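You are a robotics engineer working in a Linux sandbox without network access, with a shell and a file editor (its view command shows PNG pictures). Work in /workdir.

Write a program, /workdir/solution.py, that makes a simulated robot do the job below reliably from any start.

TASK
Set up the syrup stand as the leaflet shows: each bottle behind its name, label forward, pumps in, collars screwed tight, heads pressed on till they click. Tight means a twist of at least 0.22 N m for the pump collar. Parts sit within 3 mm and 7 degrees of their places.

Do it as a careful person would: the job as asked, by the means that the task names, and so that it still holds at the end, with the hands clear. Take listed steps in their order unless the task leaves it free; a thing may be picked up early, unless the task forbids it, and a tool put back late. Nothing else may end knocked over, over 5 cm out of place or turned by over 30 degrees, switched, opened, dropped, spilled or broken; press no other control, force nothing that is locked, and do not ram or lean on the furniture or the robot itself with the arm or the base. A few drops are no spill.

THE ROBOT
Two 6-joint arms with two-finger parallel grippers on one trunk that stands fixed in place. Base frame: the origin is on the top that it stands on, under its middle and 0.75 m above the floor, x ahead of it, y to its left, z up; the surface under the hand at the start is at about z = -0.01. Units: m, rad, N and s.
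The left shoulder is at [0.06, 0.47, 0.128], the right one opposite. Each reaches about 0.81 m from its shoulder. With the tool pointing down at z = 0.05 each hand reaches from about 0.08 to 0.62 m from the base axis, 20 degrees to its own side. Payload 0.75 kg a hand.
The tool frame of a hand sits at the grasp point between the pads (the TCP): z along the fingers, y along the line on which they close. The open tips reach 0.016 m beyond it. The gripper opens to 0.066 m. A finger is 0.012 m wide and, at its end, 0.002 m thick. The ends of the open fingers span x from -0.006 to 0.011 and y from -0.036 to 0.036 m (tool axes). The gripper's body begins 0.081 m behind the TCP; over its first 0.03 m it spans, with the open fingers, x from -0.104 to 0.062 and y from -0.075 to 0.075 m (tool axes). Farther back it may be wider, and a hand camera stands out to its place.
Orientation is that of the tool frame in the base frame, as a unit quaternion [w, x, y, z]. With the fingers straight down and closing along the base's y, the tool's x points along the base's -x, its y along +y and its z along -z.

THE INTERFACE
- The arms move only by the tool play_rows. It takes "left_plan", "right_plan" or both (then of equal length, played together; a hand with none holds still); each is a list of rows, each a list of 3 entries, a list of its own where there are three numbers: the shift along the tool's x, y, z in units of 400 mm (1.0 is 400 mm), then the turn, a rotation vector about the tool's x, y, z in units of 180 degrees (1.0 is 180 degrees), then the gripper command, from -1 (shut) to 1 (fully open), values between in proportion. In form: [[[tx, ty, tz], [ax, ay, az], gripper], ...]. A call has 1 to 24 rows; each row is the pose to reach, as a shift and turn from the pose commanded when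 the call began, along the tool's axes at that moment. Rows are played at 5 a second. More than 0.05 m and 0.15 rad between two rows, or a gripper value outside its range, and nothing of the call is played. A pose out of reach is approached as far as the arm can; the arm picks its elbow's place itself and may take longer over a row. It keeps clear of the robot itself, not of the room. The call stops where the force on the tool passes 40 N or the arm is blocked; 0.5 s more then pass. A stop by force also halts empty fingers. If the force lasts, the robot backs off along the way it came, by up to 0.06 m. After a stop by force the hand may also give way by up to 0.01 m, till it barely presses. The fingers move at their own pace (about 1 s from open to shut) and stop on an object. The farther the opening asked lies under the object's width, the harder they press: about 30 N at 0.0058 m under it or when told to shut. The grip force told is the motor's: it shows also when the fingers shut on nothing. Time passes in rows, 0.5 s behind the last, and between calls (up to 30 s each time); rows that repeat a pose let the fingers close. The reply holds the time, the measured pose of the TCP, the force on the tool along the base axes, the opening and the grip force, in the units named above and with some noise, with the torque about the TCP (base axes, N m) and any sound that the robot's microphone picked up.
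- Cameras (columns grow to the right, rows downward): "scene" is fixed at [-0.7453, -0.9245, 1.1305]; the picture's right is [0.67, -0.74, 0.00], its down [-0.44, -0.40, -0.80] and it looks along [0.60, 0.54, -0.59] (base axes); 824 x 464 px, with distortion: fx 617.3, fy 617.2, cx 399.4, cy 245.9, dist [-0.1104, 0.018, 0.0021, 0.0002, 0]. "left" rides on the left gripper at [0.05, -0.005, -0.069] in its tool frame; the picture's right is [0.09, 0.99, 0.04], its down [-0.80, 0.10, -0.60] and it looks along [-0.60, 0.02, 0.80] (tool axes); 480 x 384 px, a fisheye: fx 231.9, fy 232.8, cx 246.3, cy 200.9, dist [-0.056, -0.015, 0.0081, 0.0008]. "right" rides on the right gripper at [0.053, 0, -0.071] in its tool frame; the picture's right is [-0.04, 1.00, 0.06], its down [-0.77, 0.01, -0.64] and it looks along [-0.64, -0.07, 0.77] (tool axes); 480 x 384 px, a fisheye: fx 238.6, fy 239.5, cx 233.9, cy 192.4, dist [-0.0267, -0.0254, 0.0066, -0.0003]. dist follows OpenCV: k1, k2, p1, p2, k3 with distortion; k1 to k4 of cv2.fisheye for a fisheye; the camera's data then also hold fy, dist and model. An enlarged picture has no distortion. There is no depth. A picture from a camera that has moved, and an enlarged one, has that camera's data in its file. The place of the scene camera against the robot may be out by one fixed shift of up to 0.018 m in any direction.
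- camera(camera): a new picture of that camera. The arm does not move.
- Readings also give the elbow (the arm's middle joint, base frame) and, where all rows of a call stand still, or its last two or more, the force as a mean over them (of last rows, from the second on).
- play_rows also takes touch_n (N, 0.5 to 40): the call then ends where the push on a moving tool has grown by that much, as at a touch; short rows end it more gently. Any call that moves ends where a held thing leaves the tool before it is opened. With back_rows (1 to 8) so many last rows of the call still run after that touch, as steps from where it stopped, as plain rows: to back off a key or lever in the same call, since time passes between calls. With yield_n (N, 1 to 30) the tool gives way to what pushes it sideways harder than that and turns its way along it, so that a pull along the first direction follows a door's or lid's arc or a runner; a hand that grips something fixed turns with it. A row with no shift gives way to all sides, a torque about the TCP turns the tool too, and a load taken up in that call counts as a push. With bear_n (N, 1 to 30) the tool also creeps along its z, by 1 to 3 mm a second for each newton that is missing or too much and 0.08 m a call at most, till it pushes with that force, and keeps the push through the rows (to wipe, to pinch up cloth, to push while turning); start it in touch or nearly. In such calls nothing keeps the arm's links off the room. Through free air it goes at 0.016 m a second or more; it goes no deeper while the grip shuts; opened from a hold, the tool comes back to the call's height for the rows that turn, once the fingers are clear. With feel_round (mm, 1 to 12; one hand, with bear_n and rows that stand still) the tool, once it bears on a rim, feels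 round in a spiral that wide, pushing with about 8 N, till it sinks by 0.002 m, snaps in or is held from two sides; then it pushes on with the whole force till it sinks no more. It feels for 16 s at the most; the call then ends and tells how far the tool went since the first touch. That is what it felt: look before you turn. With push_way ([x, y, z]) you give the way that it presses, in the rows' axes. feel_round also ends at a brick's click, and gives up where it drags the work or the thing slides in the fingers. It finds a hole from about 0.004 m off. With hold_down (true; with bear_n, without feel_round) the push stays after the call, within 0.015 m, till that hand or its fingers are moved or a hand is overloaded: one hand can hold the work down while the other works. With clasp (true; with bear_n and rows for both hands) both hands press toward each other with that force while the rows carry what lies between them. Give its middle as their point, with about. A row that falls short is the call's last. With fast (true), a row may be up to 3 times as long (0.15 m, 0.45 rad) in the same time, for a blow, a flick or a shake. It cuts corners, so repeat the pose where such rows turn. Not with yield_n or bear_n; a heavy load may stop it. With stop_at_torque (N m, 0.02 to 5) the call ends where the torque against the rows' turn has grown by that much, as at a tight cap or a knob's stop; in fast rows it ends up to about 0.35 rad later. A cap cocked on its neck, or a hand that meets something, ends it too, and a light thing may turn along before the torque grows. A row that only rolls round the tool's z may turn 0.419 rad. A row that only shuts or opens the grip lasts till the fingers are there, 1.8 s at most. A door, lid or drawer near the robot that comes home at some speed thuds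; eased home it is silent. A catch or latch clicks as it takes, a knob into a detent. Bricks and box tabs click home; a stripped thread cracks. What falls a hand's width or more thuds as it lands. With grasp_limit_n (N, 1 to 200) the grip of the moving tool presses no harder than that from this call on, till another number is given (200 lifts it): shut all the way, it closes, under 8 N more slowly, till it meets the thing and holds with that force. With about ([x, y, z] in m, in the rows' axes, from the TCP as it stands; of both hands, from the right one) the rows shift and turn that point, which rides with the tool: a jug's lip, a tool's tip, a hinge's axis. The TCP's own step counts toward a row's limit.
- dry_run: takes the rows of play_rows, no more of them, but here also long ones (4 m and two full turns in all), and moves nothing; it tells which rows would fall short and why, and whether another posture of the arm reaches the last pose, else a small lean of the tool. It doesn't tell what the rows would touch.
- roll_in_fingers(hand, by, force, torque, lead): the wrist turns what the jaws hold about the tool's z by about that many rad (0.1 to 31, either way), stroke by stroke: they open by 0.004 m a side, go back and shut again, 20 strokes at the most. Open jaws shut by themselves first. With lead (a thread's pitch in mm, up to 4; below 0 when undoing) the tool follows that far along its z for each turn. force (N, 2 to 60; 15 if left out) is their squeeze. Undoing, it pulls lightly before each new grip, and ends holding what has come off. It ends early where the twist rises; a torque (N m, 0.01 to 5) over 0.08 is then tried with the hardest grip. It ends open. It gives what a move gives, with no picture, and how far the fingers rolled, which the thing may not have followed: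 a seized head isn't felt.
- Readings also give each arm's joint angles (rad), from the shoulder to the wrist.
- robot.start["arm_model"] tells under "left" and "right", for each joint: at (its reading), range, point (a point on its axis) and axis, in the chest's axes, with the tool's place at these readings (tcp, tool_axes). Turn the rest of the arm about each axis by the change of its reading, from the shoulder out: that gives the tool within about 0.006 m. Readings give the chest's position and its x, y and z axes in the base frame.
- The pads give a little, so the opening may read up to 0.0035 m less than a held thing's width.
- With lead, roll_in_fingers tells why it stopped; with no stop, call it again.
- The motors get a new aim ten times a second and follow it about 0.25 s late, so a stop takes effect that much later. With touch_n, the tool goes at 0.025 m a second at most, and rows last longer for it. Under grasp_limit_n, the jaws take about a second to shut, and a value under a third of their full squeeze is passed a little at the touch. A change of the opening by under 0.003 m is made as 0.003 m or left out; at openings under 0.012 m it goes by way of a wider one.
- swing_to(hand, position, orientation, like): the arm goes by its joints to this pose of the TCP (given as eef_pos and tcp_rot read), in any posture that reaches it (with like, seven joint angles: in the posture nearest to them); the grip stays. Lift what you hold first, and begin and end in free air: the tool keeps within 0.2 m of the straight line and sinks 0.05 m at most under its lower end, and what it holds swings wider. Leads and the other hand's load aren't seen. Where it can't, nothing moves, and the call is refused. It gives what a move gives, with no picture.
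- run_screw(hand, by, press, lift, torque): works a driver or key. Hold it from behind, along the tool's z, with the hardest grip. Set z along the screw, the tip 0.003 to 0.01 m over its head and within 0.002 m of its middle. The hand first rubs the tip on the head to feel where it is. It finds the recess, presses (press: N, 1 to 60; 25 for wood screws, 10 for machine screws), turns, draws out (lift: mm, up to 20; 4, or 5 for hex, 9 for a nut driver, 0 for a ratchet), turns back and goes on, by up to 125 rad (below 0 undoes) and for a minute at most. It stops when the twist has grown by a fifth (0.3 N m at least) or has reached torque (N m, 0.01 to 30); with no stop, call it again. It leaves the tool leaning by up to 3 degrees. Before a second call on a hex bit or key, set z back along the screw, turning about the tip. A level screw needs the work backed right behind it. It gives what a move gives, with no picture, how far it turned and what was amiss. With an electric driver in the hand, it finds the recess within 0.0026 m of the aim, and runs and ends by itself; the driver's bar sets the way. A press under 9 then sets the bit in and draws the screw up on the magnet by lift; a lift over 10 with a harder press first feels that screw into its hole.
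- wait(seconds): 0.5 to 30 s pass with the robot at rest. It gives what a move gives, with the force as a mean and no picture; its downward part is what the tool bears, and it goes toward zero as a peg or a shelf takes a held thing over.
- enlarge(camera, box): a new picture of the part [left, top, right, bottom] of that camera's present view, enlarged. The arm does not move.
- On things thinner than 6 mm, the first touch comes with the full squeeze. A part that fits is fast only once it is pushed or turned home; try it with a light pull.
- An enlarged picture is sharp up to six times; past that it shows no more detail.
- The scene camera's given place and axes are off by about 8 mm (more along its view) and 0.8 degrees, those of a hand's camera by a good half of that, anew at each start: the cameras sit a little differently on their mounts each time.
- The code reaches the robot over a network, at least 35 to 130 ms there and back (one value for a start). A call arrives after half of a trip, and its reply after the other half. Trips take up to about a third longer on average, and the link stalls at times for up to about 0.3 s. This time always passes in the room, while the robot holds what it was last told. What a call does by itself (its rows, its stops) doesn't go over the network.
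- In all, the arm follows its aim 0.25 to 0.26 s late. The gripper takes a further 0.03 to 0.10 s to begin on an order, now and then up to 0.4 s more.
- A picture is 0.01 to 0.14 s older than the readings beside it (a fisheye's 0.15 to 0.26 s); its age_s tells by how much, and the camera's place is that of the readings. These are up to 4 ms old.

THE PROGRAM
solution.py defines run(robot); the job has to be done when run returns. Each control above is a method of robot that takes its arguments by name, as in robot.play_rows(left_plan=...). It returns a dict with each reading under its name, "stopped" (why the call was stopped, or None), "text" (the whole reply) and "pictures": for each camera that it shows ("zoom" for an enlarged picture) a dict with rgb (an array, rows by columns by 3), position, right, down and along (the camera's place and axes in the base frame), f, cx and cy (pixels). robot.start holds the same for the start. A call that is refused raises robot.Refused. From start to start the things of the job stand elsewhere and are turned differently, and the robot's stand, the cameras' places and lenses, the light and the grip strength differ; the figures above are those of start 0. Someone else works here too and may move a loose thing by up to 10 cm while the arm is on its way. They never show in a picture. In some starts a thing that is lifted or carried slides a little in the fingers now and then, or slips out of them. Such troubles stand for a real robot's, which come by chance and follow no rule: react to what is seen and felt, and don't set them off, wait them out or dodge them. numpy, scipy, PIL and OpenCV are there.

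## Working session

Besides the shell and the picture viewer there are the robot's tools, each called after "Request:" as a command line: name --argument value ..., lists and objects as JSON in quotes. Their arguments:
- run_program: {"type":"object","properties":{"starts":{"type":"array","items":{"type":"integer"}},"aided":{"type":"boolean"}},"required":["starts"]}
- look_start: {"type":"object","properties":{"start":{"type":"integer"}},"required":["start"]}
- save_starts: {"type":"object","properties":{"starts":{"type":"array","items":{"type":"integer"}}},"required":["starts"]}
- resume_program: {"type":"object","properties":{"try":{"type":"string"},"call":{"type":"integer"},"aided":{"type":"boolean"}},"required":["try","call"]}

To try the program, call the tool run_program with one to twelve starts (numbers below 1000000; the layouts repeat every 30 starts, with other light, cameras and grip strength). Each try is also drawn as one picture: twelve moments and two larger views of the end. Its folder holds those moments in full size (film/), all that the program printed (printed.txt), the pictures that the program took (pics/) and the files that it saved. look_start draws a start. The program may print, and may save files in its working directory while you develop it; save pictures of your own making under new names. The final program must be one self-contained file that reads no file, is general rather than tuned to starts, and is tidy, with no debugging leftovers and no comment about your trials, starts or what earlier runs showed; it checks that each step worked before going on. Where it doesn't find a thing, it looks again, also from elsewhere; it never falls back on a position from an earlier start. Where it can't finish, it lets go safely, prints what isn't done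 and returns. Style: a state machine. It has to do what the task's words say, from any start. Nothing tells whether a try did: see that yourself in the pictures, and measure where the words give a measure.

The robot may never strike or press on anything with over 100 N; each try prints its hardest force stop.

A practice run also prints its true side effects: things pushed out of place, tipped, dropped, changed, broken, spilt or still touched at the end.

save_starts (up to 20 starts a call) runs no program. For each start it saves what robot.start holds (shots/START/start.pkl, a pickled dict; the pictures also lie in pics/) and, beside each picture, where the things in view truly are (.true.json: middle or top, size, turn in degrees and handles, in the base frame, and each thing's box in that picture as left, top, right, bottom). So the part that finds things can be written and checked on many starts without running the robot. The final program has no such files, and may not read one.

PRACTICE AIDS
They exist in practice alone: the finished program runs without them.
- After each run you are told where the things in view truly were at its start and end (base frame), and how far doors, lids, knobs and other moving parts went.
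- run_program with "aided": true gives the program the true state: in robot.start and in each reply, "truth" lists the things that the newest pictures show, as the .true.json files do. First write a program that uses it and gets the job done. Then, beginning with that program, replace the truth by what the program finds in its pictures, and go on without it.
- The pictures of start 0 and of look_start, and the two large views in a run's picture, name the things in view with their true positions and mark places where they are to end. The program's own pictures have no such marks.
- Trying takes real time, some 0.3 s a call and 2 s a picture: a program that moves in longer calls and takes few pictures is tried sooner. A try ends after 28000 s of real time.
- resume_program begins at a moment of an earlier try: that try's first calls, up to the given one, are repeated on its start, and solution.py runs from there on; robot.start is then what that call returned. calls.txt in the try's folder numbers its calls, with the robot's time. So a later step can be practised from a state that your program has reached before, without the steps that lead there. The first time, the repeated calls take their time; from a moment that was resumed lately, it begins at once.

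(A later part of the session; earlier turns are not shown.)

```bash
cd /workdir && cat src/3_vision.py src/4_shapes.py
```

```text
# -------------------------------------------------------------------- seeing


def sample(image, pixels):
    """The image's values at an array of pixel places; zero outside of it."""
    shape = pixels.shape[:-1]
    flat = pixels.reshape(-1, 2).astype(np.float32)
    grid = np.vstack([flat, np.zeros((-len(flat) % 256 or 256, 2), np.float32)]).reshape(-1, 256, 2)
    values = cv2.remap(image, grid, None, cv2.INTER_LINEAR)
    return values.reshape(-1, *image.shape[2:])[:len(flat)].reshape(shape + image.shape[2:])


def project(lens, points):
    """Pixel places of points that are given in the camera's frame."""
    x, y, z = np.moveaxis(points, -1, 0)
    if lens.get("model") == "fisheye":
        radius = np.hypot(x, y) + 1e-12
        angle = np.minimum(np.arctan2(radius, z), 1.5)
        scale = angle * np.polyval(np.r_[lens["dist"][::-1], 1], angle**2) / radius
    else:
        scale = 1 / np.maximum(z, 1e-3)
    return np.stack([lens["cx"] + lens["f"] * scale * x, lens["cy"] + lens.get("fy", lens["f"]) * scale * y], -1)


class View:
    """A picture from a hand's camera, with the camera's true pose."""

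    def __init__(self, arm, picture):
        self.arm, self.lens = arm, picture
        self.joints = arm.camera_joints(camera_pose(picture))
        self.tool = arm.true_forward(self.joints)
        self.camera = self.tool @ arm.mount()
        self.rgb = np.asarray(picture["rgb"], np.float32)
        self.free = np.ones(self.rgb.shape[:2], np.float32)
        if picture.get("model") == "fisheye":
            v, u = np.indices(self.free.shape)
            self.free[np.hypot(u - picture["cx"], v - picture["cy"]) > 0.98 * picture["f"]] = 0
        for piece in finger_pieces(arm.gap()):
            self.hide(self.tool(piece))

    def pixels(self, points):
        return project(self.lens, self.camera.inv()(points))

    def hide(self, body):
        """Takes what a convex body, given by its corners, covers out of use."""
        points = self.camera.inv()((body[:, None] + body[None]).reshape(-1, 3) / 2)
        points = points[unit(points)[:, 2] > 0.15]
        if len(points) > 2:
            cv2.fillConvexPoly(self.free, cv2.convexHull(project(self.lens, points).astype(np.int32)), 0)

    def shows(self, pixels):
        return sample(self.free, pixels) > 0.99

    def density(self, point):
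        """Pixels to the metre at a point."""
        return norm(self.pixels(point + MM * self.camera.R[:, 0]) - self.pixels(point)) / MM

    def balanced(self):
        """The picture in shares of the table's colour."""
        pixels = self.rgb[::3, ::3][self.free[::3, ::3] > 0]
        pixels = pixels[pixels.min(1) >= np.percentile(pixels.min(1), 45)]
        return cv2.GaussianBlur(self.rgb, (0, 0), 0.7) / (np.median(pixels, axis=0) + 1)

    def across(self, edges):
        """Pixel places of edge samples and the directions across them, from the inner side out."""
        at = self.pixels(edges[:, :3])
        along = self.pixels(edges[:, :3] + 1e-4 * edges[:, 3:6]) - at
        out = self.pixels(edges[:, :3] + 1e-4 * edges[:, 6:9]) - at
        normal = unit(along[:, ::-1] * [-1, 1])
        return at, normal * np.where((normal * out).sum(1) < 0, -1, 1)[:, None]

    def find_edges(self, edges, reach):
        """Looks across each sample for its change of colour. Gives places, directions, seen, found."""
        at, normal = self.across(edges)
        offsets = np.arange(-np.ceil(reach) - 3, np.ceil(reach) + 3.1, 0.5)
        line = at[:, None] + offsets[None, :, None] * normal[:, None]
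        colours = sample(self.rgb, line)
        for side in (-1.2, 1.2):
            colours += sample(self.rgb, line + side * (normal[:, ::-1] * [-1, 1])[:, None])
        slope = 2 * gaussian_filter1d(colours, 1.8, axis=1, order=1) / (gaussian_filter1d(colours, 8, axis=1) + 24)
        strength = edge_strength(slope, edges[:, None, 9:12])
        usable = cv2.erode(self.shows(line).astype(np.uint8), np.ones((1, 11), np.uint8), borderValue=0) > 0
        best = (strength * usable * np.exp(-0.5 * (offsets / reach) ** 2))[:, 1:-1].argmax(1) + 1
        row = np.arange(len(edges))
        before, peak, after = (strength[row, best + i] for i in (-1, 0, 1))
        offset = offsets[best] + 0.25 * np.clip((before - after) / np.minimum(before - 2 * peak + after, -1e-9), -2, 2)
        seen = usable[:, len(offsets) // 2]
        found = seen & usable[row, best] & (peak > np.maximum(0.05 * norm(edges[:, 9:12], axis=1), 0.012))
        return at + offset[:, None] * normal, normal, seen, found

    def edge_score(self, edges, shifts, blur):
        """How well the edges match the picture under each of the shifts."""
        logs = cv2.GaussianBlur(np.log(self.rgb + 8), (0, 0), blur)
        free = cv2.erode(self.free, np.ones((int(2 * blur) | 1,) * 2))[..., None]
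        at, normal = self.across(edges)
        places = self.pixels(edges[:, None, :3] + shifts[None])
        slope = sum(sample(cv2.Sobel(logs, -1, 1 - i, i) * free, places) * normal[:, i, None, None] for i in (0, 1))
        full = np.maximum(norm(edges[:, None, 9:12], axis=2), 0.2) * 1.6 / blur
        return np.clip(edge_strength(slope, edges[:, None, 9:12]) / full, -1, 1).sum(0)


def look(arm):
    return View(arm, arm.link.call("camera", camera=arm.name)["pictures"][arm.name])


def in_sight(arm, point):
    return unit((arm.pose() @ arm.mount()).inv()(point))[2] > np.cos(42 * DEG)


def zoom(arm, points, margin=6):
    """An enlarged view that takes in the points."""
    lens = arm.link.robot.start["pictures"][arm.name]
    size = np.array(lens["rgb"].shape[1::-1])
    pixels = project(lens, (arm.pose() @ arm.mount()).inv()(points))
    low = np.clip(pixels.min(0) - margin, 0, size - 40)
    high = np.clip(pixels.max(0) + margin, low + 40, size)
    reply = arm.link.call("enlarge", camera=arm.name, box=[int(value) for value in (*low, *high)])
    return View(arm, reply["pictures"]["zoom"])


def edge_strength(slope, step):
    """The slope's part along the expected step of colour; all of it where none is expected."""
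    return np.where(step.any(-1), (slope * unit(step)).sum(-1), 0.8 * norm(slope, axis=-1))


def placed_edges(outline, pose, scale, view):
    """The edges of an outline that face the camera, in the base frame."""
    edges = outline(pose.inv()(view.camera.p) / scale)
    return np.hstack([pose(scale * edges[:, :3]), edges[:, 3:6] @ pose.R.T, edges[:, 6:9] @ pose.R.T, edges[:, 9:]])


def search(outline, scale, view, poses, reach, count=1, axes=(EX, EY), steps=10):
    """The poses that match best, each unlike the others, of some poses under a grid of shifts along two axes."""
    line = np.linspace(-reach, reach, 2 * steps + 1)
    shifts = np.array([a * axes[0] + b * axes[1] for a in line for b in line if np.hypot(a, b) <= reach * 1.05])
    blur = max(1.2, 0.6 * view.density(placed_edges(outline, poses[0], scale, view)[:, :3].mean(0)) * reach / steps)
    scores = np.array([view.edge_score(placed_edges(outline, pose, scale, view), shifts, blur) for pose in poses])
    found = []
    for _ in range(count):
        pose, shift = np.unravel_index(scores.argmax(), scores.shape)
        found.append(poses[pose].moved(shifts[shift]))
        scores[:, norm(shifts - shifts[shift], axis=1) < 1.5 * reach / steps] = -np.inf
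    return found


class Fit:
    """Lays an outline on the edges in some views.

    spread: how far the pose may stray from the guess, along and about the axes. Results: pose, match (the
    share of the visible outline that lies on edges), support (their count) and information.
    """

    def __init__(self, outline, scale, views, guess, spread, reach=3 * MM, axes=(EX, EY, EZ)):
        self.pose = guess
        root = np.kron(np.eye(2), axes) / spread
        prior = root @ root.T
        for share in (1, 0.7, 0.45, 0.3, 0.2, 0.2):
            marks = []
            for view in views:
                edges = placed_edges(outline, self.pose, scale, view)
                pixels = max(2.5, max(share * reach, 0.55 * MM) * view.density(self.pose.p))
                at, normal, seen, found = view.find_edges(edges, pixels)
                marks.append((view, self.pose.inv()(edges[found, :3]), at[found], normal[found], pixels, seen.sum()))
            for _ in range(3):
                miss, J, tolerance = (np.concatenate(part) for part in zip(*(self.misses(*m[:5]) for m in marks)))
                weight = 1 / (tolerance**2 + miss**2) / (1 + (miss / (3 * tolerance)) ** 2)
                self.information = J.T @ (J * weight[:, None])
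                step = np.linalg.solve(self.information + prior, J.T @ (miss * weight) + prior @ self.pose.to(guess))
                self.pose = self.pose.moved(step[:3], step[3:])
        self.support = int((abs(miss) < 1.8 * tolerance).sum())
        self.match = self.support / max(sum(mark[5] for mark in marks), 30)

    def misses(self, view, points, at, normal, pixels):
        points = self.pose(points)
        here = view.pixels(points)
        slope = np.stack([((view.pixels(points + 1e-5 * axis) - here) * normal).sum(1) / 1e-5 for axis in np.eye(3)], 1)
        J = np.hstack([slope, np.cross(points - self.pose.p, slope)])
        return ((at - here) * normal).sum(1), J, np.full(len(points), pixels / 4)


def soft(value, start, end):
    """A ramp from 0 at start to 1 at end."""
    return np.clip((value - start) / (end - start), 0, 1).astype(np.float32)


def hues(balanced):
    """How much each pixel looks like each flavour's colour, like gold, black, grey and steel, and how light it is."""
    red, green, blue = np.moveaxis(np.log(balanced + 0.06), -1, 0)
    lightness = balanced.max(-1)
    return {"vanilla": soft(green - blue, 0.2, 0.45) * soft(red - green, -0.25, -0.1) * soft(red - green, 0.5, 0.35)
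            * soft(green - blue - (red - green), 0.05, 0.25),
            "cherry": soft(red - green, 0.25, 0.55) * soft(red - green - (green - blue), 0.1, 0.35),
            "mint": soft(green - red, 0.18, 0.42) * soft(green - blue, 0.05, 0.2),
            "gold": soft(green - blue, 0.15, 0.4) * soft(green - blue - (red - green), 0, 0.15),
            "black": soft(lightness, 0.62, 0.38) * soft(red - blue, 0.5, 0.3),
            "grey": soft(abs(lightness - 0.7), 0.35, 0.18) * soft(abs(red - green) + abs(blue - green), 0.2, 0.12),
            "steel": soft(blue - red, -0.04, 0.12),
            "light": lightness.astype(np.float32)}


class Chart:
    """A level grid over the table, on which views are laid."""

    def __init__(self, views, low=(-0.1, -0.62), high=(0.72, 0.55), cell=2 * MM):
        self.low, self.cell = np.array(low), cell
        self.xy = np.stack(np.meshgrid(*(np.arange(a, b, cell) for a, b in zip(low, high)), indexing="ij"), -1)
        self.views, self.layers = [(view, view.balanced()) for view in views], {}
        self.likely = np.ones(self.xy.shape[:2])

    def layer(self, hue, height):
        """A hue in the mean of the views at one height: what truly lies that high comes out sharp."""
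        if height not in self.layers:
            points = np.dstack([self.xy, np.full(self.xy.shape[:2], height)])
            total = weights = 0.002
            for view, colours in self.views:
                pixels = view.pixels(points)
                weight = (view.shows(pixels) * unit(view.camera.p - points)[..., 2] ** 4)[..., None]
                total, weights = total + weight * sample(colours, pixels), weights + weight
            self.layers[height] = hues(total / weights)
        return self.layers[height][hue]

    def around(self, layer, inner, outer):
        """The mean of a layer over a ring around each cell."""
        radii = self.cell * norm(np.indices((41, 41)) - 20, axis=0)
        kernel = ((radii >= inner) & (radii <= outer)).astype(np.float32)
        return cv2.filter2D(layer, -1, kernel / kernel.sum())

    def along(self, layer, yaw, ahead, aside):
        """The mean of a layer over a rectangle, given by two ranges, that is turned about each cell."""
        reach = int(np.hypot(abs(np.array(ahead)).max(), abs(np.array(aside)).max()) / self.cell) + 1
        x, y = np.tensordot(rz(-yaw)[:2, :2], self.cell * (np.indices((2 * reach + 1,) * 2) - reach), 1)
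        kernel = ((x >= ahead[0]) & (x <= ahead[1]) & (y >= aside[0]) & (y <= aside[1])).astype(np.float32)
        return cv2.filter2D(layer, -1, kernel / kernel.sum())

    def peaks(self, score, least, apart=0.025):
        """The scores and places of the peaks, the highest first."""
        score, found = score * self.likely, []
        while score.max() > least and len(found) < 10:
            found.append((score.max(), self.xy.reshape(-1, 2)[score.argmax()]))
            score[norm(self.xy - found[-1][1], axis=2) < apart] = least
        return found


# -------------------------------------------------------------------- shapes
# Sizes are those of a set of scale 1; the scale is measured. An edge sample is a row of twelve
# numbers: its place, its direction, the way out of the face, and the step of colour met that way.

FLAVOURS = ("vanilla", "cherry", "mint")
PAINT = {"table": (1, 1, 1), "wood": (0.52, 0.38, 0.28), "pocket": (0.2, 0.17, 0.15), "gold": (0.9, 0.7, 0.3),
         "vanilla": (1.17, 1.0, 0.25), "cherry": (0.9, 0.23, 0.23), "mint": (0.27, 0.8, 0.47)}
STAND_HEIGHT = 0.031
STAND_TOP = (0.2395, 0.0973)
PITCH = 0.078
POCKET_SIDE, POCKET_Y = 0.0513, 0.0087
PLATE, PLATE_Y = (0.0628, 0.0212), -0.0339
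BOTTLE_HEIGHT, BOTTLE_HALF = 0.116, 0.0248
SYRUP_TOP, SYRUP_HALF, SYRUP_CORNER = 0.0805, 0.0231, 0.0095
LABEL_BANDS, LABEL_HALF = (0.0313, 0.0473, 0.0637, 0.0785), 0.0125
NECK_FOOT, NECK_RADIUS, MOUTH_RADIUS = 0.103, 0.0134, 0.00977
NECK_PROFILE = np.array([(13.35, 104.6), (13.35, 113)]) * MM
PUMP_HEIGHT, PUMP_STEP, PUMP_SEAT = 0.1446, 0.1255, 0.103
PUMP_PROFILE = np.array([(3.4, 0), (3.4, 60.7), (9.15, 70.6), (9.15, 103), (12.7, 103), (12.7, 105), (7.6, 105), (7.6, 124),
                         (6.1, 125.5), (5.2, 125.5), (5.2, 134.9), (3.6, 134.9), (3.6, 143.4), (2.5, 144.6)]) * MM
HOLDER_HEIGHT, HOLDER_TOP, HOLDER_FOOT, HOLDER_PITCH = 0.114, (0.169, 0.0376), (0.176, 0.068), 0.0526
COLLAR_HEIGHT, COLLAR_ROOF, COLLAR_RADIUS, COLLAR_HOLE = 0.0163, 0.013, 0.0169, 0.008
COLLAR_SEAT, THREAD_LENGTH, THREAD_LEAD = PUMP_SEAT + 2 * MM - COLLAR_ROOF, 0.007, 0.003
COLLAR_PROFILE = np.array([(17.05, -0.3), (16.87, 14)]) * MM
HEAD_HEIGHT, HEAD_SOCKET, HEAD_RADIUS = 0.0205, 0.0113, 0.0122
HEAD_PROFILE = np.array([(11.2, 0.7), (11.46, 20.5)]) * MM
SPOUT, SPOUT_RADIUS = np.array([(0, -12, 15.9), (0, -32.2, 15), (0, -39.3, 9.9)]) * MM, 0.0031
WEIGHTS = {"bottle": 3.0}
ANY_STEP = np.zeros(3)


def colour_step(inner, outer):
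    return np.log(np.add(PAINT[outer], 0.1)) - np.log(np.add(PAINT[inner], 0.1))


def hue_step(inner):
    """The step from a colour to a grey of the same brightness."""
    step = colour_step(inner, "table")
    return step - step.mean()


def stroke(start, end, count, out, step):
    start, end = np.array(start, float), np.array(end, float)
    shares = np.linspace(0.1, 0.9, count)[:, None]
    return np.hstack([start + shares * (end - start), np.tile(np.r_[unit(end - start), out, step], (count, 1))])


def frame(middle, size, step, spacing=0.005, axes=(EX, EY)):
    """The four sides of a rectangle."""
    sides = []
    for i, sign in itertools.product((0, 1), (-1, 1)):
        centre, half = middle + sign * axes[i] * size[i] / 2, axes[1 - i] * size[1 - i] / 2
        sides.append(stroke(centre - half, centre + half, max(2, int(size[1 - i] / spacing)), sign * axes[i], step))
    return np.vstack(sides)


def ring(radius, height, step, count=32):
    angles = np.arange(count) * 2 * np.pi / count
    out = np.stack([np.cos(angles), np.sin(angles), 0 * angles], 1)
    return np.hstack([radius * out + height * EZ, np.cross(EZ, out), out, np.tile(step, (count, 1))])


def facing(edges, eye):
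    """How squarely the way out of each sample points at the eye."""
    return (unit(eye - edges[:, :3]) * edges[:, 6:9]).sum(1)


def flanks(start, end, radius, eye, step, spacing=0.003):
    """The two sides of a round rod as the eye sees them."""
    axis = unit(end - start)
    to_eye = eye - start - (eye - start) @ axis * axis
    if norm(to_eye) < 2 * radius:
        return np.zeros((0, 12))
    near = radius / norm(to_eye)
    outs = [near * unit(to_eye) + sign * np.sqrt(1 - near**2) * np.cross(axis, unit(to_eye)) for sign in (-1, 1)]
    count = 2 + int(norm(end - start) * norm(to_eye) / norm(eye - start) / spacing)
    return np.vstack([stroke(start + radius * out, end + radius * out, count, out, step) for out in outs])


def drum(profile, eye, step):
    """The silhouette, from above, of a body between two rings."""
    foot, top = (ring(radius, height, step, 48) for radius, height in profile)
    sides = flanks(profile[0, 1] * EZ, profile[1, 1] * EZ, profile[:, 0].mean(), eye, step)
    sides[:, :2] = sides[:, 6:8] * np.interp(sides[:, 2:3], profile[:, 1], profile[:, 0])
    return np.vstack([top[facing(top, eye) < 0], foot[facing(foot, eye) > 0], sides])


def covered(points, eye, profile, way=1):
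    """Whether a turned body lies before the points as the eye sees them, or with way -1 behind them."""
    rays = points[:, None] + way * np.geomspace(0.8 * MM, 0.13, 70)[:, None] * unit(eye - points)[:, None]
    radii = np.interp(rays[..., 2], profile[:, 1], profile[:, 0], left=0, right=0)
    return (norm(rays[..., :2], axis=2) < radii - 0.1 * MM).any(1)


def stand_outline(order):
    """The stand's top: its origin is the middle of it, and the name plates lie toward -y."""
    inner = []
    for slot, flavour in enumerate(order):
        x = (slot - 1) * PITCH
        inner.append(frame(np.array([x, POCKET_Y, 0]), (POCKET_SIDE,) * 2, colour_step("pocket", "wood")))
        inner.append(frame(np.array([x, PLATE_Y, 0]), PLATE, colour_step(flavour, "wood"), 0.004))
    rim = frame(np.zeros(3), STAND_TOP, colour_step("wood", "table"), 0.006)

    def outline(eye):
        return np.vstack(inner + [rim[facing(rim, eye) < -0.1]])
    return outline


def bottle_outline(flavour, foot=0.01):
    """The syrup in a bottle, and the neck against it. Origin: the middle of the foot; the label faces -y."""
    step, flat = hue_step(flavour), SYRUP_HALF - SYRUP_CORNER
    bends = ring(SYRUP_CORNER, SYRUP_TOP, step, 24)[1::2]
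    bends[:, :2] += flat * np.sign(bends[:, :2])
    sides = frame(SYRUP_TOP * EZ, (2 * flat,) * 2, step, 0.0025)
    sides[:, :3] += SYRUP_CORNER * sides[:, 6:9]
    surface = np.vstack([bends, sides])
    neck = np.array([(NECK_RADIUS + MM, NECK_FOOT), (NECK_RADIUS + MM, BOTTLE_HEIGHT)])

    def outline(eye):
        posts = np.vstack([flanks(np.r_[xy, foot], np.r_[xy, SYRUP_TOP], SYRUP_CORNER, eye, step)
                           for xy in itertools.product((-flat, flat), repeat=2)])
        labelled = (posts[:, 1] < 0) & (posts[:, 2] > 0.03)
        posts = posts[(posts[:, :2] * posts[:, 6:8] > 0).all(1) & ~labelled]
        body = np.vstack([surface[facing(surface, eye) < 0.12], posts])
        lip, throat = ring(MOUTH_RADIUS, BOTTLE_HEIGHT, step), ring(MOUTH_RADIUS, NECK_FOOT, step)
        mouth = np.vstack([lip[norm(sighted(lip, eye, NECK_FOOT), axis=1) < MOUTH_RADIUS],
                           throat[norm(sighted(throat, eye, BOTTLE_HEIGHT), axis=1) < MOUTH_RADIUS],
                           drum(NECK_PROFILE, eye, -step)])
        on_syrup = norm(sighted(mouth, eye, SYRUP_TOP), 4, axis=1) < SYRUP_HALF - 1.5 * MM
        return np.vstack([body[~covered(body[:, :3], eye, neck)], mouth[on_syrup]])
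    return outline


def labelled_bottle_outline(flavour):
    plain, step = bottle_outline(flavour), colour_step(flavour, "table")
    bands = np.vstack([stroke((-LABEL_HALF, -BOTTLE_HALF, z), (LABEL_HALF, -BOTTLE_HALF, z), 8, way * EZ, step + 0.2)
                       for z, way in zip(LABEL_BANDS, (1, -1, 1, -1))])

    def outline(eye):
        return np.vstack([plain(eye), bands[unit(eye - bands[:, :3])[:, 1] < -0.2]])
    return outline


def sighted(edges, eye, height):
    """Where the lines of sight through the samples pass a height."""
    rays = edges[:, :3] - eye
    return eye[:2] + rays[:, :2] * (height - eye[2]) / rays[:, 2:]


def pump_outline(eye, lowest=0.0):
    """A pump from some height up. Origin: the end of its tube."""
    parts = [ring(radius, height, ANY_STEP, int(6 + 2.2 * radius / MM)) for radius, height in PUMP_PROFILE[np.r_[0, 5:14]]]
    parts += [flanks(low[1] * EZ, high[1] * EZ, low[0], eye, ANY_STEP, 0.002)
              for low, high in zip(PUMP_PROFILE, PUMP_PROFILE[1:]) if low[0] == high[0]]
    edges = np.vstack(parts)
    return edges[(edges[:, 2] >= lowest) & ~covered(edges[:, :3], eye, PUMP_PROFILE)]


def collar_outline(eye):
    """Origin: the middle of the collar's open foot."""
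    hole = ring(COLLAR_HOLE, COLLAR_HEIGHT, -hue_step("gold"))
    return np.vstack([drum(COLLAR_PROFILE, eye, hue_step("gold")), hole[facing(hole, eye) > 0]])


def fitted_collar_outline(eye):
    edges = drum(COLLAR_PROFILE, eye, ANY_STEP)
    return edges[~covered(edges[:, :3] + COLLAR_SEAT * EZ, eye, PUMP_PROFILE[6:] + [MM, 0])]


def head_outline(eye):
    """Origin: the middle of the head's foot; the spout points along -y."""
    step = np.full(3, 0.6)
    body = drum(HEAD_PROFILE, eye, step)
    spout = np.vstack([flanks(start, end, SPOUT_RADIUS, eye, step, 0.002) for start, end in zip(SPOUT, SPOUT[1:])])
    x, y = sighted(body, eye, SPOUT[0, 2]).T
    profile = np.array([(HEAD_RADIUS + MM, 0), (HEAD_RADIUS + MM, HEAD_HEIGHT)])
    lost = covered(spout[:, :3], eye, profile) | covered(spout[:, :3], eye, profile, -1)
    return np.vstack([body[(y > 0) | (abs(x) > 1.6 * SPOUT_RADIUS)], spout[~lost]])


def post(radius, low, high, half=(0, 0), middle=(0, 0)):
    """An upright solid with a rounded rectangle for its section: middle, half sizes, rounding."""
    return np.r_[middle, (low + high) / 2, half, (high - low) / 2, radius]


SOLIDS = {
    "stand": [post(0, -STAND_HEIGHT, 0, np.divide(STAND_TOP, 2))],
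    "holder": [post(0, 0, HOLDER_HEIGHT, np.divide(HOLDER_TOP, 2)), post(0, 0, 0.004, np.divide(HOLDER_FOOT, 2))],
    "bottle": [post(0.0098, 0, 0.09, (0.015, 0.015)), post(0.021, 0.09, 0.099), post(NECK_RADIUS, 0.099, BOTTLE_HEIGHT)],
    "pump": [post(0.0034, 0, 0.065), post(0.0092, 0.065, PUMP_SEAT), post(0.0127, PUMP_SEAT, 0.105),
             post(0.0076, 0.105, 0.125), post(0.0052, 0.125, PUMP_HEIGHT)],
    "collar": [post(COLLAR_RADIUS, 0, COLLAR_HEIGHT)],
    "head": [post(HEAD_RADIUS, 0, HEAD_HEIGHT), post(SPOUT_RADIUS, 0.008, 0.019, (0, 0.013), (0, -0.025))],
}

# Sections through a finger in the tool frame (mm): z, x from and to, y from and to beyond half the gap.
FINGER = np.array([(16, -1.5, 8.5, 0, 2.6), (-25, -17, 18, 4, 20), (-38, -23, 26, 5, 27), (-50, -28, 31, 5, 29),
                   (-62, -20, 20, 5, 29), (-76, -20, 20, 5, 29)]) * MM


def finger_pieces(gap, rim=0.7 * MM):
    """The corners of convex pieces that cover the fingers."""
    sections = [np.array([(x, y + gap / 2, z + rim) for x in (x0 - rim, x1 + rim) for y in (y0 - rim, y1 + rim)])
                for z, x0, x1, y0, y1 in FINGER]
    return [np.vstack(pair) * [1, side, 1] for pair in zip(sections, sections[1:]) for side in (-1, 1)]


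def lattice(low, high, spacing=0.013):
    """Points over the faces of a box."""
    lines = [np.linspace(a, b, int((b - a) / spacing) + 2) for a, b in zip(low, high)]
    points = np.array(list(itertools.product(*lines)))
    return points[((points == low) | (points == high)).any(1)]


# The rail, the motor, the housing that stands out in front, and the camera.
HAND_BODY = np.vstack([lattice((-0.02, -0.077, -0.101), (0.02, 0.077, -0.076), 0.016),
                       lattice((-0.04, -0.035, -0.23), (0.03, 0.035, -0.11), 0.04),
                       lattice((-0.112, -0.025, -0.142), (-0.055, 0.025, -0.098), 0.018),
                       lattice((0.042, -0.009, -0.096), (0.063, 0.009, -0.07))])
FINGER_POINTS = np.array([(x, y, z) for section in zip(FINGER, FINGER[1:])
                          for z, x0, x1, y0, y1 in np.linspace(*section, int((section[0][0] - section[1][0]) / 0.007) + 1,
                                                               endpoint=False)
                          for x in (x0, (x0 + x1) / 2, x1) for y in (y0, y1)])


def hand_points(gap):
    finger = FINGER_POINTS + gap / 2 * EY
    return np.vstack([finger, finger * [1, -1, 1], HAND_BODY])
```

```bash
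cd /workdir && cat src/5_spotting.py src/6_world.py
```

```text
# ------------------------------------------------------------------ spotting
# Rough poses from colours, the likeliest first. Each is checked by a closer look before it is believed.


def spot_stand(view):
    """Poses of the stand, each with its order of names: two plates with the third colour between them."""
    chart, height = Chart([view]), STAND_HEIGHT - 5 * MM
    masks, blobs = {}, []
    for flavour in FLAVOURS:
        mask = cv2.morphologyEx((chart.layer(flavour, height) > 0.4).astype(np.uint8), cv2.MORPH_CLOSE, np.ones((5, 5)))
        masks[flavour] = cv2.morphologyEx(mask, cv2.MORPH_OPEN, np.ones((3, 3)))
        _, _, stats, middles = cv2.connectedComponentsWithStats(masks[flavour])
        blobs += [(flavour, middle[::-1]) for stat, middle in zip(stats[1:], middles[1:]) if 90 < stat[4] < 600]
    for (first, left), (last, right) in itertools.permutations(blobs, 2):
        between = [flavour for flavour in FLAVOURS if flavour not in (first, last)]
        middle, size = (left + right) / 2, chart.cell * norm(right - left) / (2 * PITCH)
        row, column = middle.astype(int)
        if (first != last and left[1] > right[1] and 0.7 < size < 1.35
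                and masks[between[0]][row - 3:row + 4, column - 3:column + 4].sum() > 10):
            R = rz(heading(right - left))
            yield Pose(np.r_[chart.low + chart.cell * middle, height] - PLATE_Y * R[:, 1], R), (first, *between, last)


def spot_bottles(chart, table, scale, flavour):
    surface = chart.layer(flavour, table + scale * SYRUP_TOP)
    score = chart.around(surface, 0.012, 0.022) - 0.5 * chart.around(surface, 0.032, 0.04)
    return [Pose(np.r_[xy, table]) for _, xy in chart.peaks(score, 0.25, 0.05)]


def spot_collars(chart, table, scale):
    gold, light = (chart.layer(hue, table + scale * COLLAR_HEIGHT) for hue in ("gold", "light"))
    hole = soft(chart.around(light, 0, 0.005) / chart.around(light, 0.01, 0.015), 0.95, 0.7)
    score = hole * chart.around(gold, 0.01, 0.015) - chart.around(gold, 0.024, 0.03)
    return [Pose(np.r_[xy, table]) for _, xy in chart.peaks(score, 0.3)]


def turned_peaks(chart, table, yaws, scores, least, apart):
    """Poses at the peaks of scores that are given for each of some headings."""
    best = np.argmax(scores, axis=0)
    return [Pose(np.r_[xy, table], rz(yaws[best[tuple(np.rint((xy - chart.low) / chart.cell).astype(int))]]))
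            for _, xy in chart.peaks(np.max(scores, axis=0), least, apart)]


def spot_heads(chart, table, scale):
    black = chart.layer("black", table + scale * COLLAR_HEIGHT)
    dark = soft(chart.layer("light", table + scale * COLLAR_HEIGHT), 1.0, 0.3)
    body = chart.around(black, 0, 0.009) - chart.around(black, 0.017, 0.022)
    yaws, scores = np.arange(0, 360, 6) * DEG, []
    for yaw in yaws:
        left, spout, right = (chart.along(dark, yaw, (x - 0.0025, x + 0.0025), (-0.035, -0.021)) for x in (-0.01, 0, 0.01))
        scores.append(body * (0.3 + np.tanh(3 * (spout - np.maximum(left, right)))))
    return turned_peaks(chart, table, yaws, scores, 0.2, 0.025)


def spot_holders(chart, table, scale):
    """Poses of the holder: a bluish steel bar with the white flanges of three pumps on it."""
    steel = chart.layer("steel", table + scale * HOLDER_HEIGHT + 3 * MM)
    foot = soft(chart.around(chart.layer("grey", table + scale * COLLAR_HEIGHT), 0, 0.025), 0.3, 0.9)
    flange = foot * (chart.around(steel, 0.0145, 0.018) - chart.around(steel, 0, 0.01))
    yaws, cell = np.arange(-90, 90, 3) * DEG, np.array([-2, 2]) * MM
    scores = [np.min([chart.along(flange, yaw, slot * scale * HOLDER_PITCH + cell, cell) for slot in (-1, 0, 1)], axis=0)
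              for yaw in yaws]
    return turned_peaks(chart, table, yaws, scores, 0.04, 0.03)


# --------------------------------------------------------------------- world

POCKET_DEPTH = 0.0217
TALLEST = 0.165
# The trunk and the feet of the arms, in the base frame.
ROBOT_SOLIDS = [post(0.047, -0.02, 0.06), post(0.03, 0, 1, middle=(-0.012, 0))] + [
    solid for y in (-0.47, 0.47)
    for solid in (post(0.075, -0.02, 0.2, (0.05, 0), (0.01, y)), post(0, -0.02, 0.008, (0.16, 0.1), (0, y)))]


class Thing:
    def __init__(self, kind, pose, flavour=None):
        self.kind, self.pose, self.flavour = kind, pose, flavour
        self.home, self.slot, self.done = pose, None, False

    def __str__(self):
        return f"{self.flavour} {self.kind}" if self.flavour else self.kind


class World:
    """What is known of the things on the table. A thing's slot is the pocket where it has been fitted."""

    def __init__(self):
        self.scale = 1.0
        self.stand, self.order = None, None
        self.things = []

    @property
    def table(self):
        return self.stand.pose.p[2] - self.scale * STAND_HEIGHT if self.stand else 0.0

    @property
    def surveyed(self):
        """Whether all that stands tall is known."""
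        return not self.missing("bottle") and not self.missing("holder")

    def missing(self, kind, flavour=None):
        known = [thing for thing in self.things if thing.kind == kind and flavour in (None, thing.flavour)]
        return (1 if flavour or kind == "holder" else 3) - len(known)

    def shift(self, thing, pose):
        """Gives a thing a new pose; the stand takes along what is fitted in it."""
        for other in self.things if thing is self.stand else []:
            if other.slot is not None:
                other.pose = pose @ thing.pose.inv() @ other.pose
        thing.pose = pose

    def loose(self, kind):
        return [thing for thing in self.things if thing.kind == kind and thing.slot is None]

    def fitted(self, kind, slot):
        return next((thing for thing in self.things if thing.kind == kind and thing.slot == slot), None)

    def pocket(self, slot):
        return self.stand.pose @ Pose(self.scale * np.array([(slot - 1) * PITCH, POCKET_Y, -POCKET_DEPTH]))

    def seat(self, kind, slot):
        """Where a part is to end, by the part that it goes on."""
        if kind == "bottle":
            return self.pocket(slot)
        below, height = {"pump": ("bottle", BOTTLE_HEIGHT - PUMP_SEAT), "collar": ("pump", COLLAR_SEAT),
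                         "head": ("pump", PUMP_HEIGHT - HEAD_SOCKET)}[kind]
        return Pose(self.fitted(below, slot).pose(self.scale * height * EZ), rz(self.stand.pose.yaw))

    def outline(self, thing):
        if thing.kind == "stand":
            return stand_outline(self.order)
        if thing.kind == "bottle":
            return (labelled_bottle_outline if thing in self.things else bottle_outline)(thing.flavour)
        if thing.kind == "pump":
            collared = thing.slot is not None and self.fitted("collar", thing.slot)
            return functools.partial(pump_outline, lowest=COLLAR_SEAT + COLLAR_HEIGHT + THREAD_LENGTH if collared else PUMP_SEAT)
        return {"collar": collar_outline if thing.slot is None else fitted_collar_outline, "head": head_outline}[thing.kind]

    def chart(self, views):
        """A chart on which things are sought first before the leaflet, and never on the robot or the stand."""
        chart = Chart(views)
        ahead, aside = np.moveaxis(chart.xy, -1, 0)
        x, y, _ = np.moveaxis(self.stand.pose.inv()(np.dstack([ahead, aside, 0 * ahead])), -1, 0)
        chart.likely[(y > 0.05 + 0.25 * abs(x)) | (ahead < 0)] = 0.4
        chart.likely[(abs(x) < STAND_TOP[0] / 2) & (abs(y) < STAND_TOP[1] / 2)] = 0
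        chart.likely[(ahead < 0.17) & (abs(aside) > 0.36) | (np.hypot(ahead, aside) < 0.06)] = 0
        return chart

    def bodies(self, kind, rim=0.0):
        """The corners of each solid of a kind of thing, in its own frame."""
        round_about = ring(1, 0, ANY_STEP, 24)[1::2, :3]
        return [np.vstack([solid[:3] + (solid[6] + rim) * round_about + solid[3:6] * np.sign(round_about + end * EZ)
                           for end in (-1, 1)]) for solid in self.scale * np.array(SOLIDS[kind])]

    def points(self, kind):
        return np.vstack(self.bodies(kind))


class Obstacles:
    """What an arm and its load have to keep clear of."""

    def __init__(self, world, arm, without=()):
        self.world, self.arm = world, arm
        things = [thing for thing in world.things if thing is not arm.held and thing not in without]
        solids = [(Pose(), solid) for solid in ROBOT_SOLIDS]
        solids += [(thing.pose, world.scale * solid) for thing in things for solid in SOLIDS[thing.kind]]
        if world.surveyed:
            sides = [thing.pose.p[1] for thing in world.things]
            edges = max(sides + [0.36]) + 0.07, min(sides + [-0.48]) - 0.09
            solids += [(Pose(), post(0, 0, TALLEST, (0.4, 0.3), (0.58, y + 0.3 * np.sign(y)))) for y in edges]
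        else:
            solids.append((Pose(), post(0, 0, TALLEST, (2, 2))))
        self.middles = np.array([pose(solid[:3]) for pose, solid in solids])
        self.axes = np.array([pose.R for pose, _ in solids])
        self.sizes = np.array([solid[3:] for _, solid in solids])

    def behind(self, points):
        """The distance to the leaflet that leans back behind the things, and to the wall."""
        if not self.world.stand:
            return 0.48 - 0.2 * np.maximum(-points[:, 1], 0) - points[:, 0]
        from_stand = self.world.stand.pose.inv()
        x, y, _ = from_stand(points).T
        height = points[:, 2] - self.world.table
        known = from_stand([thing.pose.p for thing in self.world.things]) + 0.025 * EY
        known = np.vstack([known, (-0.12, 0.055, 0), (0.12, 0.055, 0)])
        foot = (known[:, 1] - 0.12 * abs(x[:, None] - known[:, 0])).max(1)
        leaflet = np.max([0.9 * (foot + 0.5 * height - y), height - 0.27, abs(x) - 0.38], axis=0)
        return np.minimum(leaflet, foot + 0.2 - y)

    def distance(self, points):
        extents = norm(self.sizes[:, :3], axis=1) + self.sizes[:, 3]
        near = norm(self.middles - np.clip(self.middles, points.min(0), points.max(0)), axis=1) < extents + 0.08
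        over = abs((points - self.middles[near, None]) @ self.axes[near]) - self.sizes[near, None, :3]
        beside = np.hypot(*np.maximum(over[..., :2], 0).T).T + np.minimum(over[..., :2].max(-1), 0) - self.sizes[near, 3:]
        above = over[..., 2]
        gaps = np.hypot(np.maximum(beside, 0), np.maximum(above, 0)) + np.minimum(np.maximum(beside, above), 0)
        return np.minimum(gaps.min(0, initial=0.08), self.behind(points))

    def clearance(self, pose, points):
        """How far some points that ride with the tool, and the forearm, are from everything."""
        joints = self.arm.chain(self.arm.inverse(pose))[1]
        gaps = self.distance(np.vstack([np.linspace(joints[2], joints[3], 9)[3:], pose(points)]))
        return min(gaps[:6].min() - 0.045, gaps[6:].min())


def carried_points(world, arm):
    """Points over the hand and its load, in the tool frame."""
    hand = hand_points(max(arm.gap(), arm.opening))
    return np.vstack([hand, arm.in_hand(world.points(arm.held.kind))]) if arm.held else hand


def plan_travel(world, arm, goal):
    """The lowest way to a pose that is clear of everything, or None."""
    start, obstacles, points = arm.pose(), Obstacles(world, arm), carried_points(world, arm)
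    least_ease = min(0, arm.ease(start), arm.ease(goal)) - 0.03
    detours = [np.zeros(3)] + [length * level(angle) for length in (0.03, 0.06) for angle in np.arange(8) * np.pi / 4]
    for detour, margin, lift in itertools.product(detours, (0.022, 0.008), np.arange(0, 0.36, 0.025)):
        height = min(start.p[2], goal.p[2]) + lift
        up, over = (arm.drawn_in(pose.moved(detour).raised(max(0, height - pose.p[2]))) for pose in (start, goal))
        if min(obstacles.clearance(pose, points) for pose in (up, over)) < margin:
            continue
        legs = [(line(start, up, 0.018), min(obstacles.clearance(start, points) - 2 * MM, 3 * MM), start, up),
                ((arm.sweep if arm.held else arm.swing)(up, over), margin, None, None),
                (line(over, goal, 0.018), min(obstacles.clearance(goal, points) - 2 * MM, 3 * MM), over, goal)]
        legs = [(poses, least) for poses, least, a, b in legs if a is None or norm(a.p - b.p) > MM]
        if all(arm.ease(pose) > least_ease and obstacles.clearance(pose, points) > least
               for poses, least in legs for pose in poses):
            return [pose for poses, _ in legs for pose in poses]
    return None


def travel(world, arm, goal):
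    poses = plan_travel(world, arm, goal)
    if poses is None:
        raise Trouble(f"the {arm.name} arm finds no clear way")
    arm.insist(arm.follow(poses + [goal]))


def park(world, arm):
    goal = Pose([0.25, 0.43 * arm.side, 0.26], tool_rot(-0.2 * arm.side))
    if not world.stand:
        arm.insist(arm.follow(arm.swing(arm.pose(), goal)))
    elif norm(arm.pose().p - goal.p) > 0.04:
        travel(world, arm, goal)


def make_room(world, arms, arm):
    for other in arms:
        if other is not arm:
            park(world, other)


def viewpoint(world, arm, point, distance, azimuth, slant):
    """A safe pose from which the camera sees a point past the fingers, or None."""
    R = tool_rot(azimuth, slant - 14 * DEG)
    pose = Pose(point - distance * tool_rot(azimuth, slant)[:, 2] - R @ arm.told_mount.p, R)
    return pose if arm.ease(pose) > 0.03 and Obstacles(world, arm).clearance(pose, hand_points(FULL_GAP)) > 0.03 else None


def overlook(world, arm, x, y):
    """A picture of a part of the table, from as straight above as the arm gets; None if it can't."""
    point = np.array([x, y, world.table])
    for slant, turn in itertools.product(np.array([8, 16, 0, 24, 32, -10, 40]) * DEG, (0, 0.5, -0.5)):
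        pose = viewpoint(world, arm, point, 0.34 / np.cos(slant), heading(point - arm.shoulder) + turn, slant)
        if pose and plan_travel(world, arm, pose):
            travel(world, arm, pose)
            return look(arm)
    return None


def close_view(world, arm, thing, reach):
    """An enlarged view of a thing, without what stands before it."""
    points = world.points(thing.kind)
    if thing.kind == "pump" and thing is not arm.held:
        points[:, 2] = np.maximum(points[:, 2], world.scale * (COLLAR_SEAT if thing.slot is not None else PUMP_SEAT))
    if arm.held:
        arm.held.pose = arm.pose() @ arm.in_hand
    middle = thing.pose(points.mean(0))
    view = zoom(arm, thing.pose(points + reach * (unit(points * [1, 1, 0]) - (points[:, 2:] < MM) * (thing is arm.held) * EZ)))
    for other in world.things:
        if other is not thing and other.kind not in ("stand", "holder") and (other.slot is None or other.slot != thing.slot):
            for body in world.bodies(other.kind, MM):
                if thing.kind == "stand" or norm(other.pose(body.mean(0)) - view.camera.p) < norm(middle - view.camera.p):
                    view.hide(other.pose(body))
    return view


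# --------------------------------------------------------------- calibration

STAND_SEARCH = [(0.34, -0.05), (0.42, 0.0), (0.26, -0.1), (0.42, -0.15), (0.26, 0.05), (0.4, 0.12)]


class Calibration:
    """Finds the errors of both arms, and the stand's pose and scale, from pictures of the stand."""

    def __init__(self, world, arms):
        self.world, self.arms, self.shots = world, arms, []

    def run(self):
        world = self.world
        for arm in self.arms:
            self.find_stand(arm)
            for number, pose in enumerate(self.poses(arm, 12)):
                if plan_travel(world, arm, pose):
                    travel(world, arm, pose)
                    view = zoom(arm, world.stand.pose(corners(0, (0.25, 0.11, 0))), 6 if number > 3 else 25)
                    if self.take(view, self.fit(view, world.stand.pose, world.order, 0.03)) and number < 5:
                        self.solve()
            park(world, arm)
        misfits = self.solve()
        for arm in self.arms:
            if sum(misfit < 9 for shot, misfit in zip(self.shots, misfits) if shot[0] is arm) < 8:
                raise Trouble(f"the {arm.name} hand's pictures of the stand don't agree")

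    def find_stand(self, arm):
        world = self.world
        for x, y in ([world.stand.pose.p[:2]] if world.stand else []) + STAND_SEARCH:
            view = overlook(world, arm, x, y)
            for guess, order in spot_stand(view) if view else []:
                fit = self.fit(view, guess, order, 0.012)
                if self.take(view, fit):
                    if not world.stand:
                        world.stand, world.order = Thing("stand", fit.pose.upright()), order
                        world.things.append(world.stand)
                    self.solve()
                    return
        raise Trouble("the stand was not found")

    def poses(self, arm, count):
        """Views of the stand with the joints as different as can be."""
        chance, obstacles = np.random.default_rng(0), Obstacles(self.world, arm)
        stand = self.world.stand.pose.p
        out, poses = heading(stand - arm.shoulder), []
        for _ in range(2500):
            lean = np.cross(level(out + chance.uniform(-0.6, 1.1) * arm.side), EZ) * chance.uniform(0, 0.9)
            R = rotm(lean) @ tool_rot(out + chance.uniform(-2.6, 2.6))
            pose = Pose(stand - R @ [chance.uniform(-0.06, -0.02), 0, chance.uniform(0.17, 0.33)], R)
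            if pose.p[2] > 0.2 and arm.ease(pose) > 0.08 and obstacles.clearance(pose, hand_points(FULL_GAP)) > 0.03:
                poses.append(pose)
        joints = np.array([arm.inverse(pose) for pose in poses])
        joints, chosen = joints / joints.std(0), [0]
        while len(chosen) < count:
            chosen.append(norm(joints[:, None] - joints[chosen], axis=2).min(1).argmax())
        chosen.sort(key=lambda i: (joints[i, 5] < 0, abs(joints[i, 5])))
        return [poses[i] for i in chosen]

    def fit(self, view, guess, order, reach):
        outline, scale, spread = stand_outline(order), self.world.scale, np.repeat([0.03, 0.1], 3)
        guess, = search(outline, scale, view, guess.turned(np.array([-4, 0, 4]) * DEG), reach)
        return Fit(outline, scale, [view], Fit(outline, scale, [view], guess, spread, 8 * MM).pose, spread)

    def take(self, view, fit):
        if fit.match < 0.75 or fit.support < 180:
            return False
        seen = view.camera.inv() @ fit.pose
        spread = np.linalg.inv(fit.information) / 2 + np.diag(np.repeat([0.2 * MM, 0.05 * DEG], 3) ** 2)
        weight = np.linalg.cholesky(np.linalg.inv(spread)).T
        self.shots.append((view.arm, view.joints, Pose(seen.p / self.world.scale, seen.R), weight))
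        return True

    def misfits(self, x):
        stand, errors = Pose(x[:3], rz(x[3])), dict(zip(self.arms, np.split(x[5:], 2)))
        return np.array([
            weight @ (arm.true_forward(q, errors[arm]) @ arm.mount(errors[arm]) @ Pose(seen.p * x[4], seen.R)).to(stand)
            for arm, q, seen, weight in self.shots])

    def solve(self):
        """Updates the stand, the scale and the arms' errors. Gives how badly each picture fits."""
        world = self.world
        x = np.r_[world.stand.pose.p, world.stand.pose.yaw, world.scale, self.arms[0].errors, self.arms[1].errors]
        usual = np.r_[x[:2], STAND_HEIGHT - 5 * MM, x[3], 1, np.zeros(len(x) - 5)]
        prior = np.r_[1, 1, 5 * MM, 1, 0.03, ARM_ERROR_SPREAD, ARM_ERROR_SPREAD] ** -2
        for tolerance in (100, 12, 6):
            misfits = self.misfits(x)
            J = np.stack([(self.misfits(x + 1e-6 * step) - misfits).ravel() / 1e-6 for step in np.eye(len(x))], 1)
            weight = np.repeat(1 / (1 + (norm(misfits, axis=1) / tolerance) ** 2), 6)
            x = x + np.linalg.solve(J.T @ (J * weight[:, None]) + np.diag(prior),
                                    prior * (usual - x) - J.T @ (weight * misfits.ravel()))
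        world.stand.pose, world.scale = Pose(x[:3], rz(x[3])), x[4]
        self.arms[0].errors, self.arms[1].errors = np.split(x[5:], 2)
        return norm(self.misfits(x), axis=1)
```

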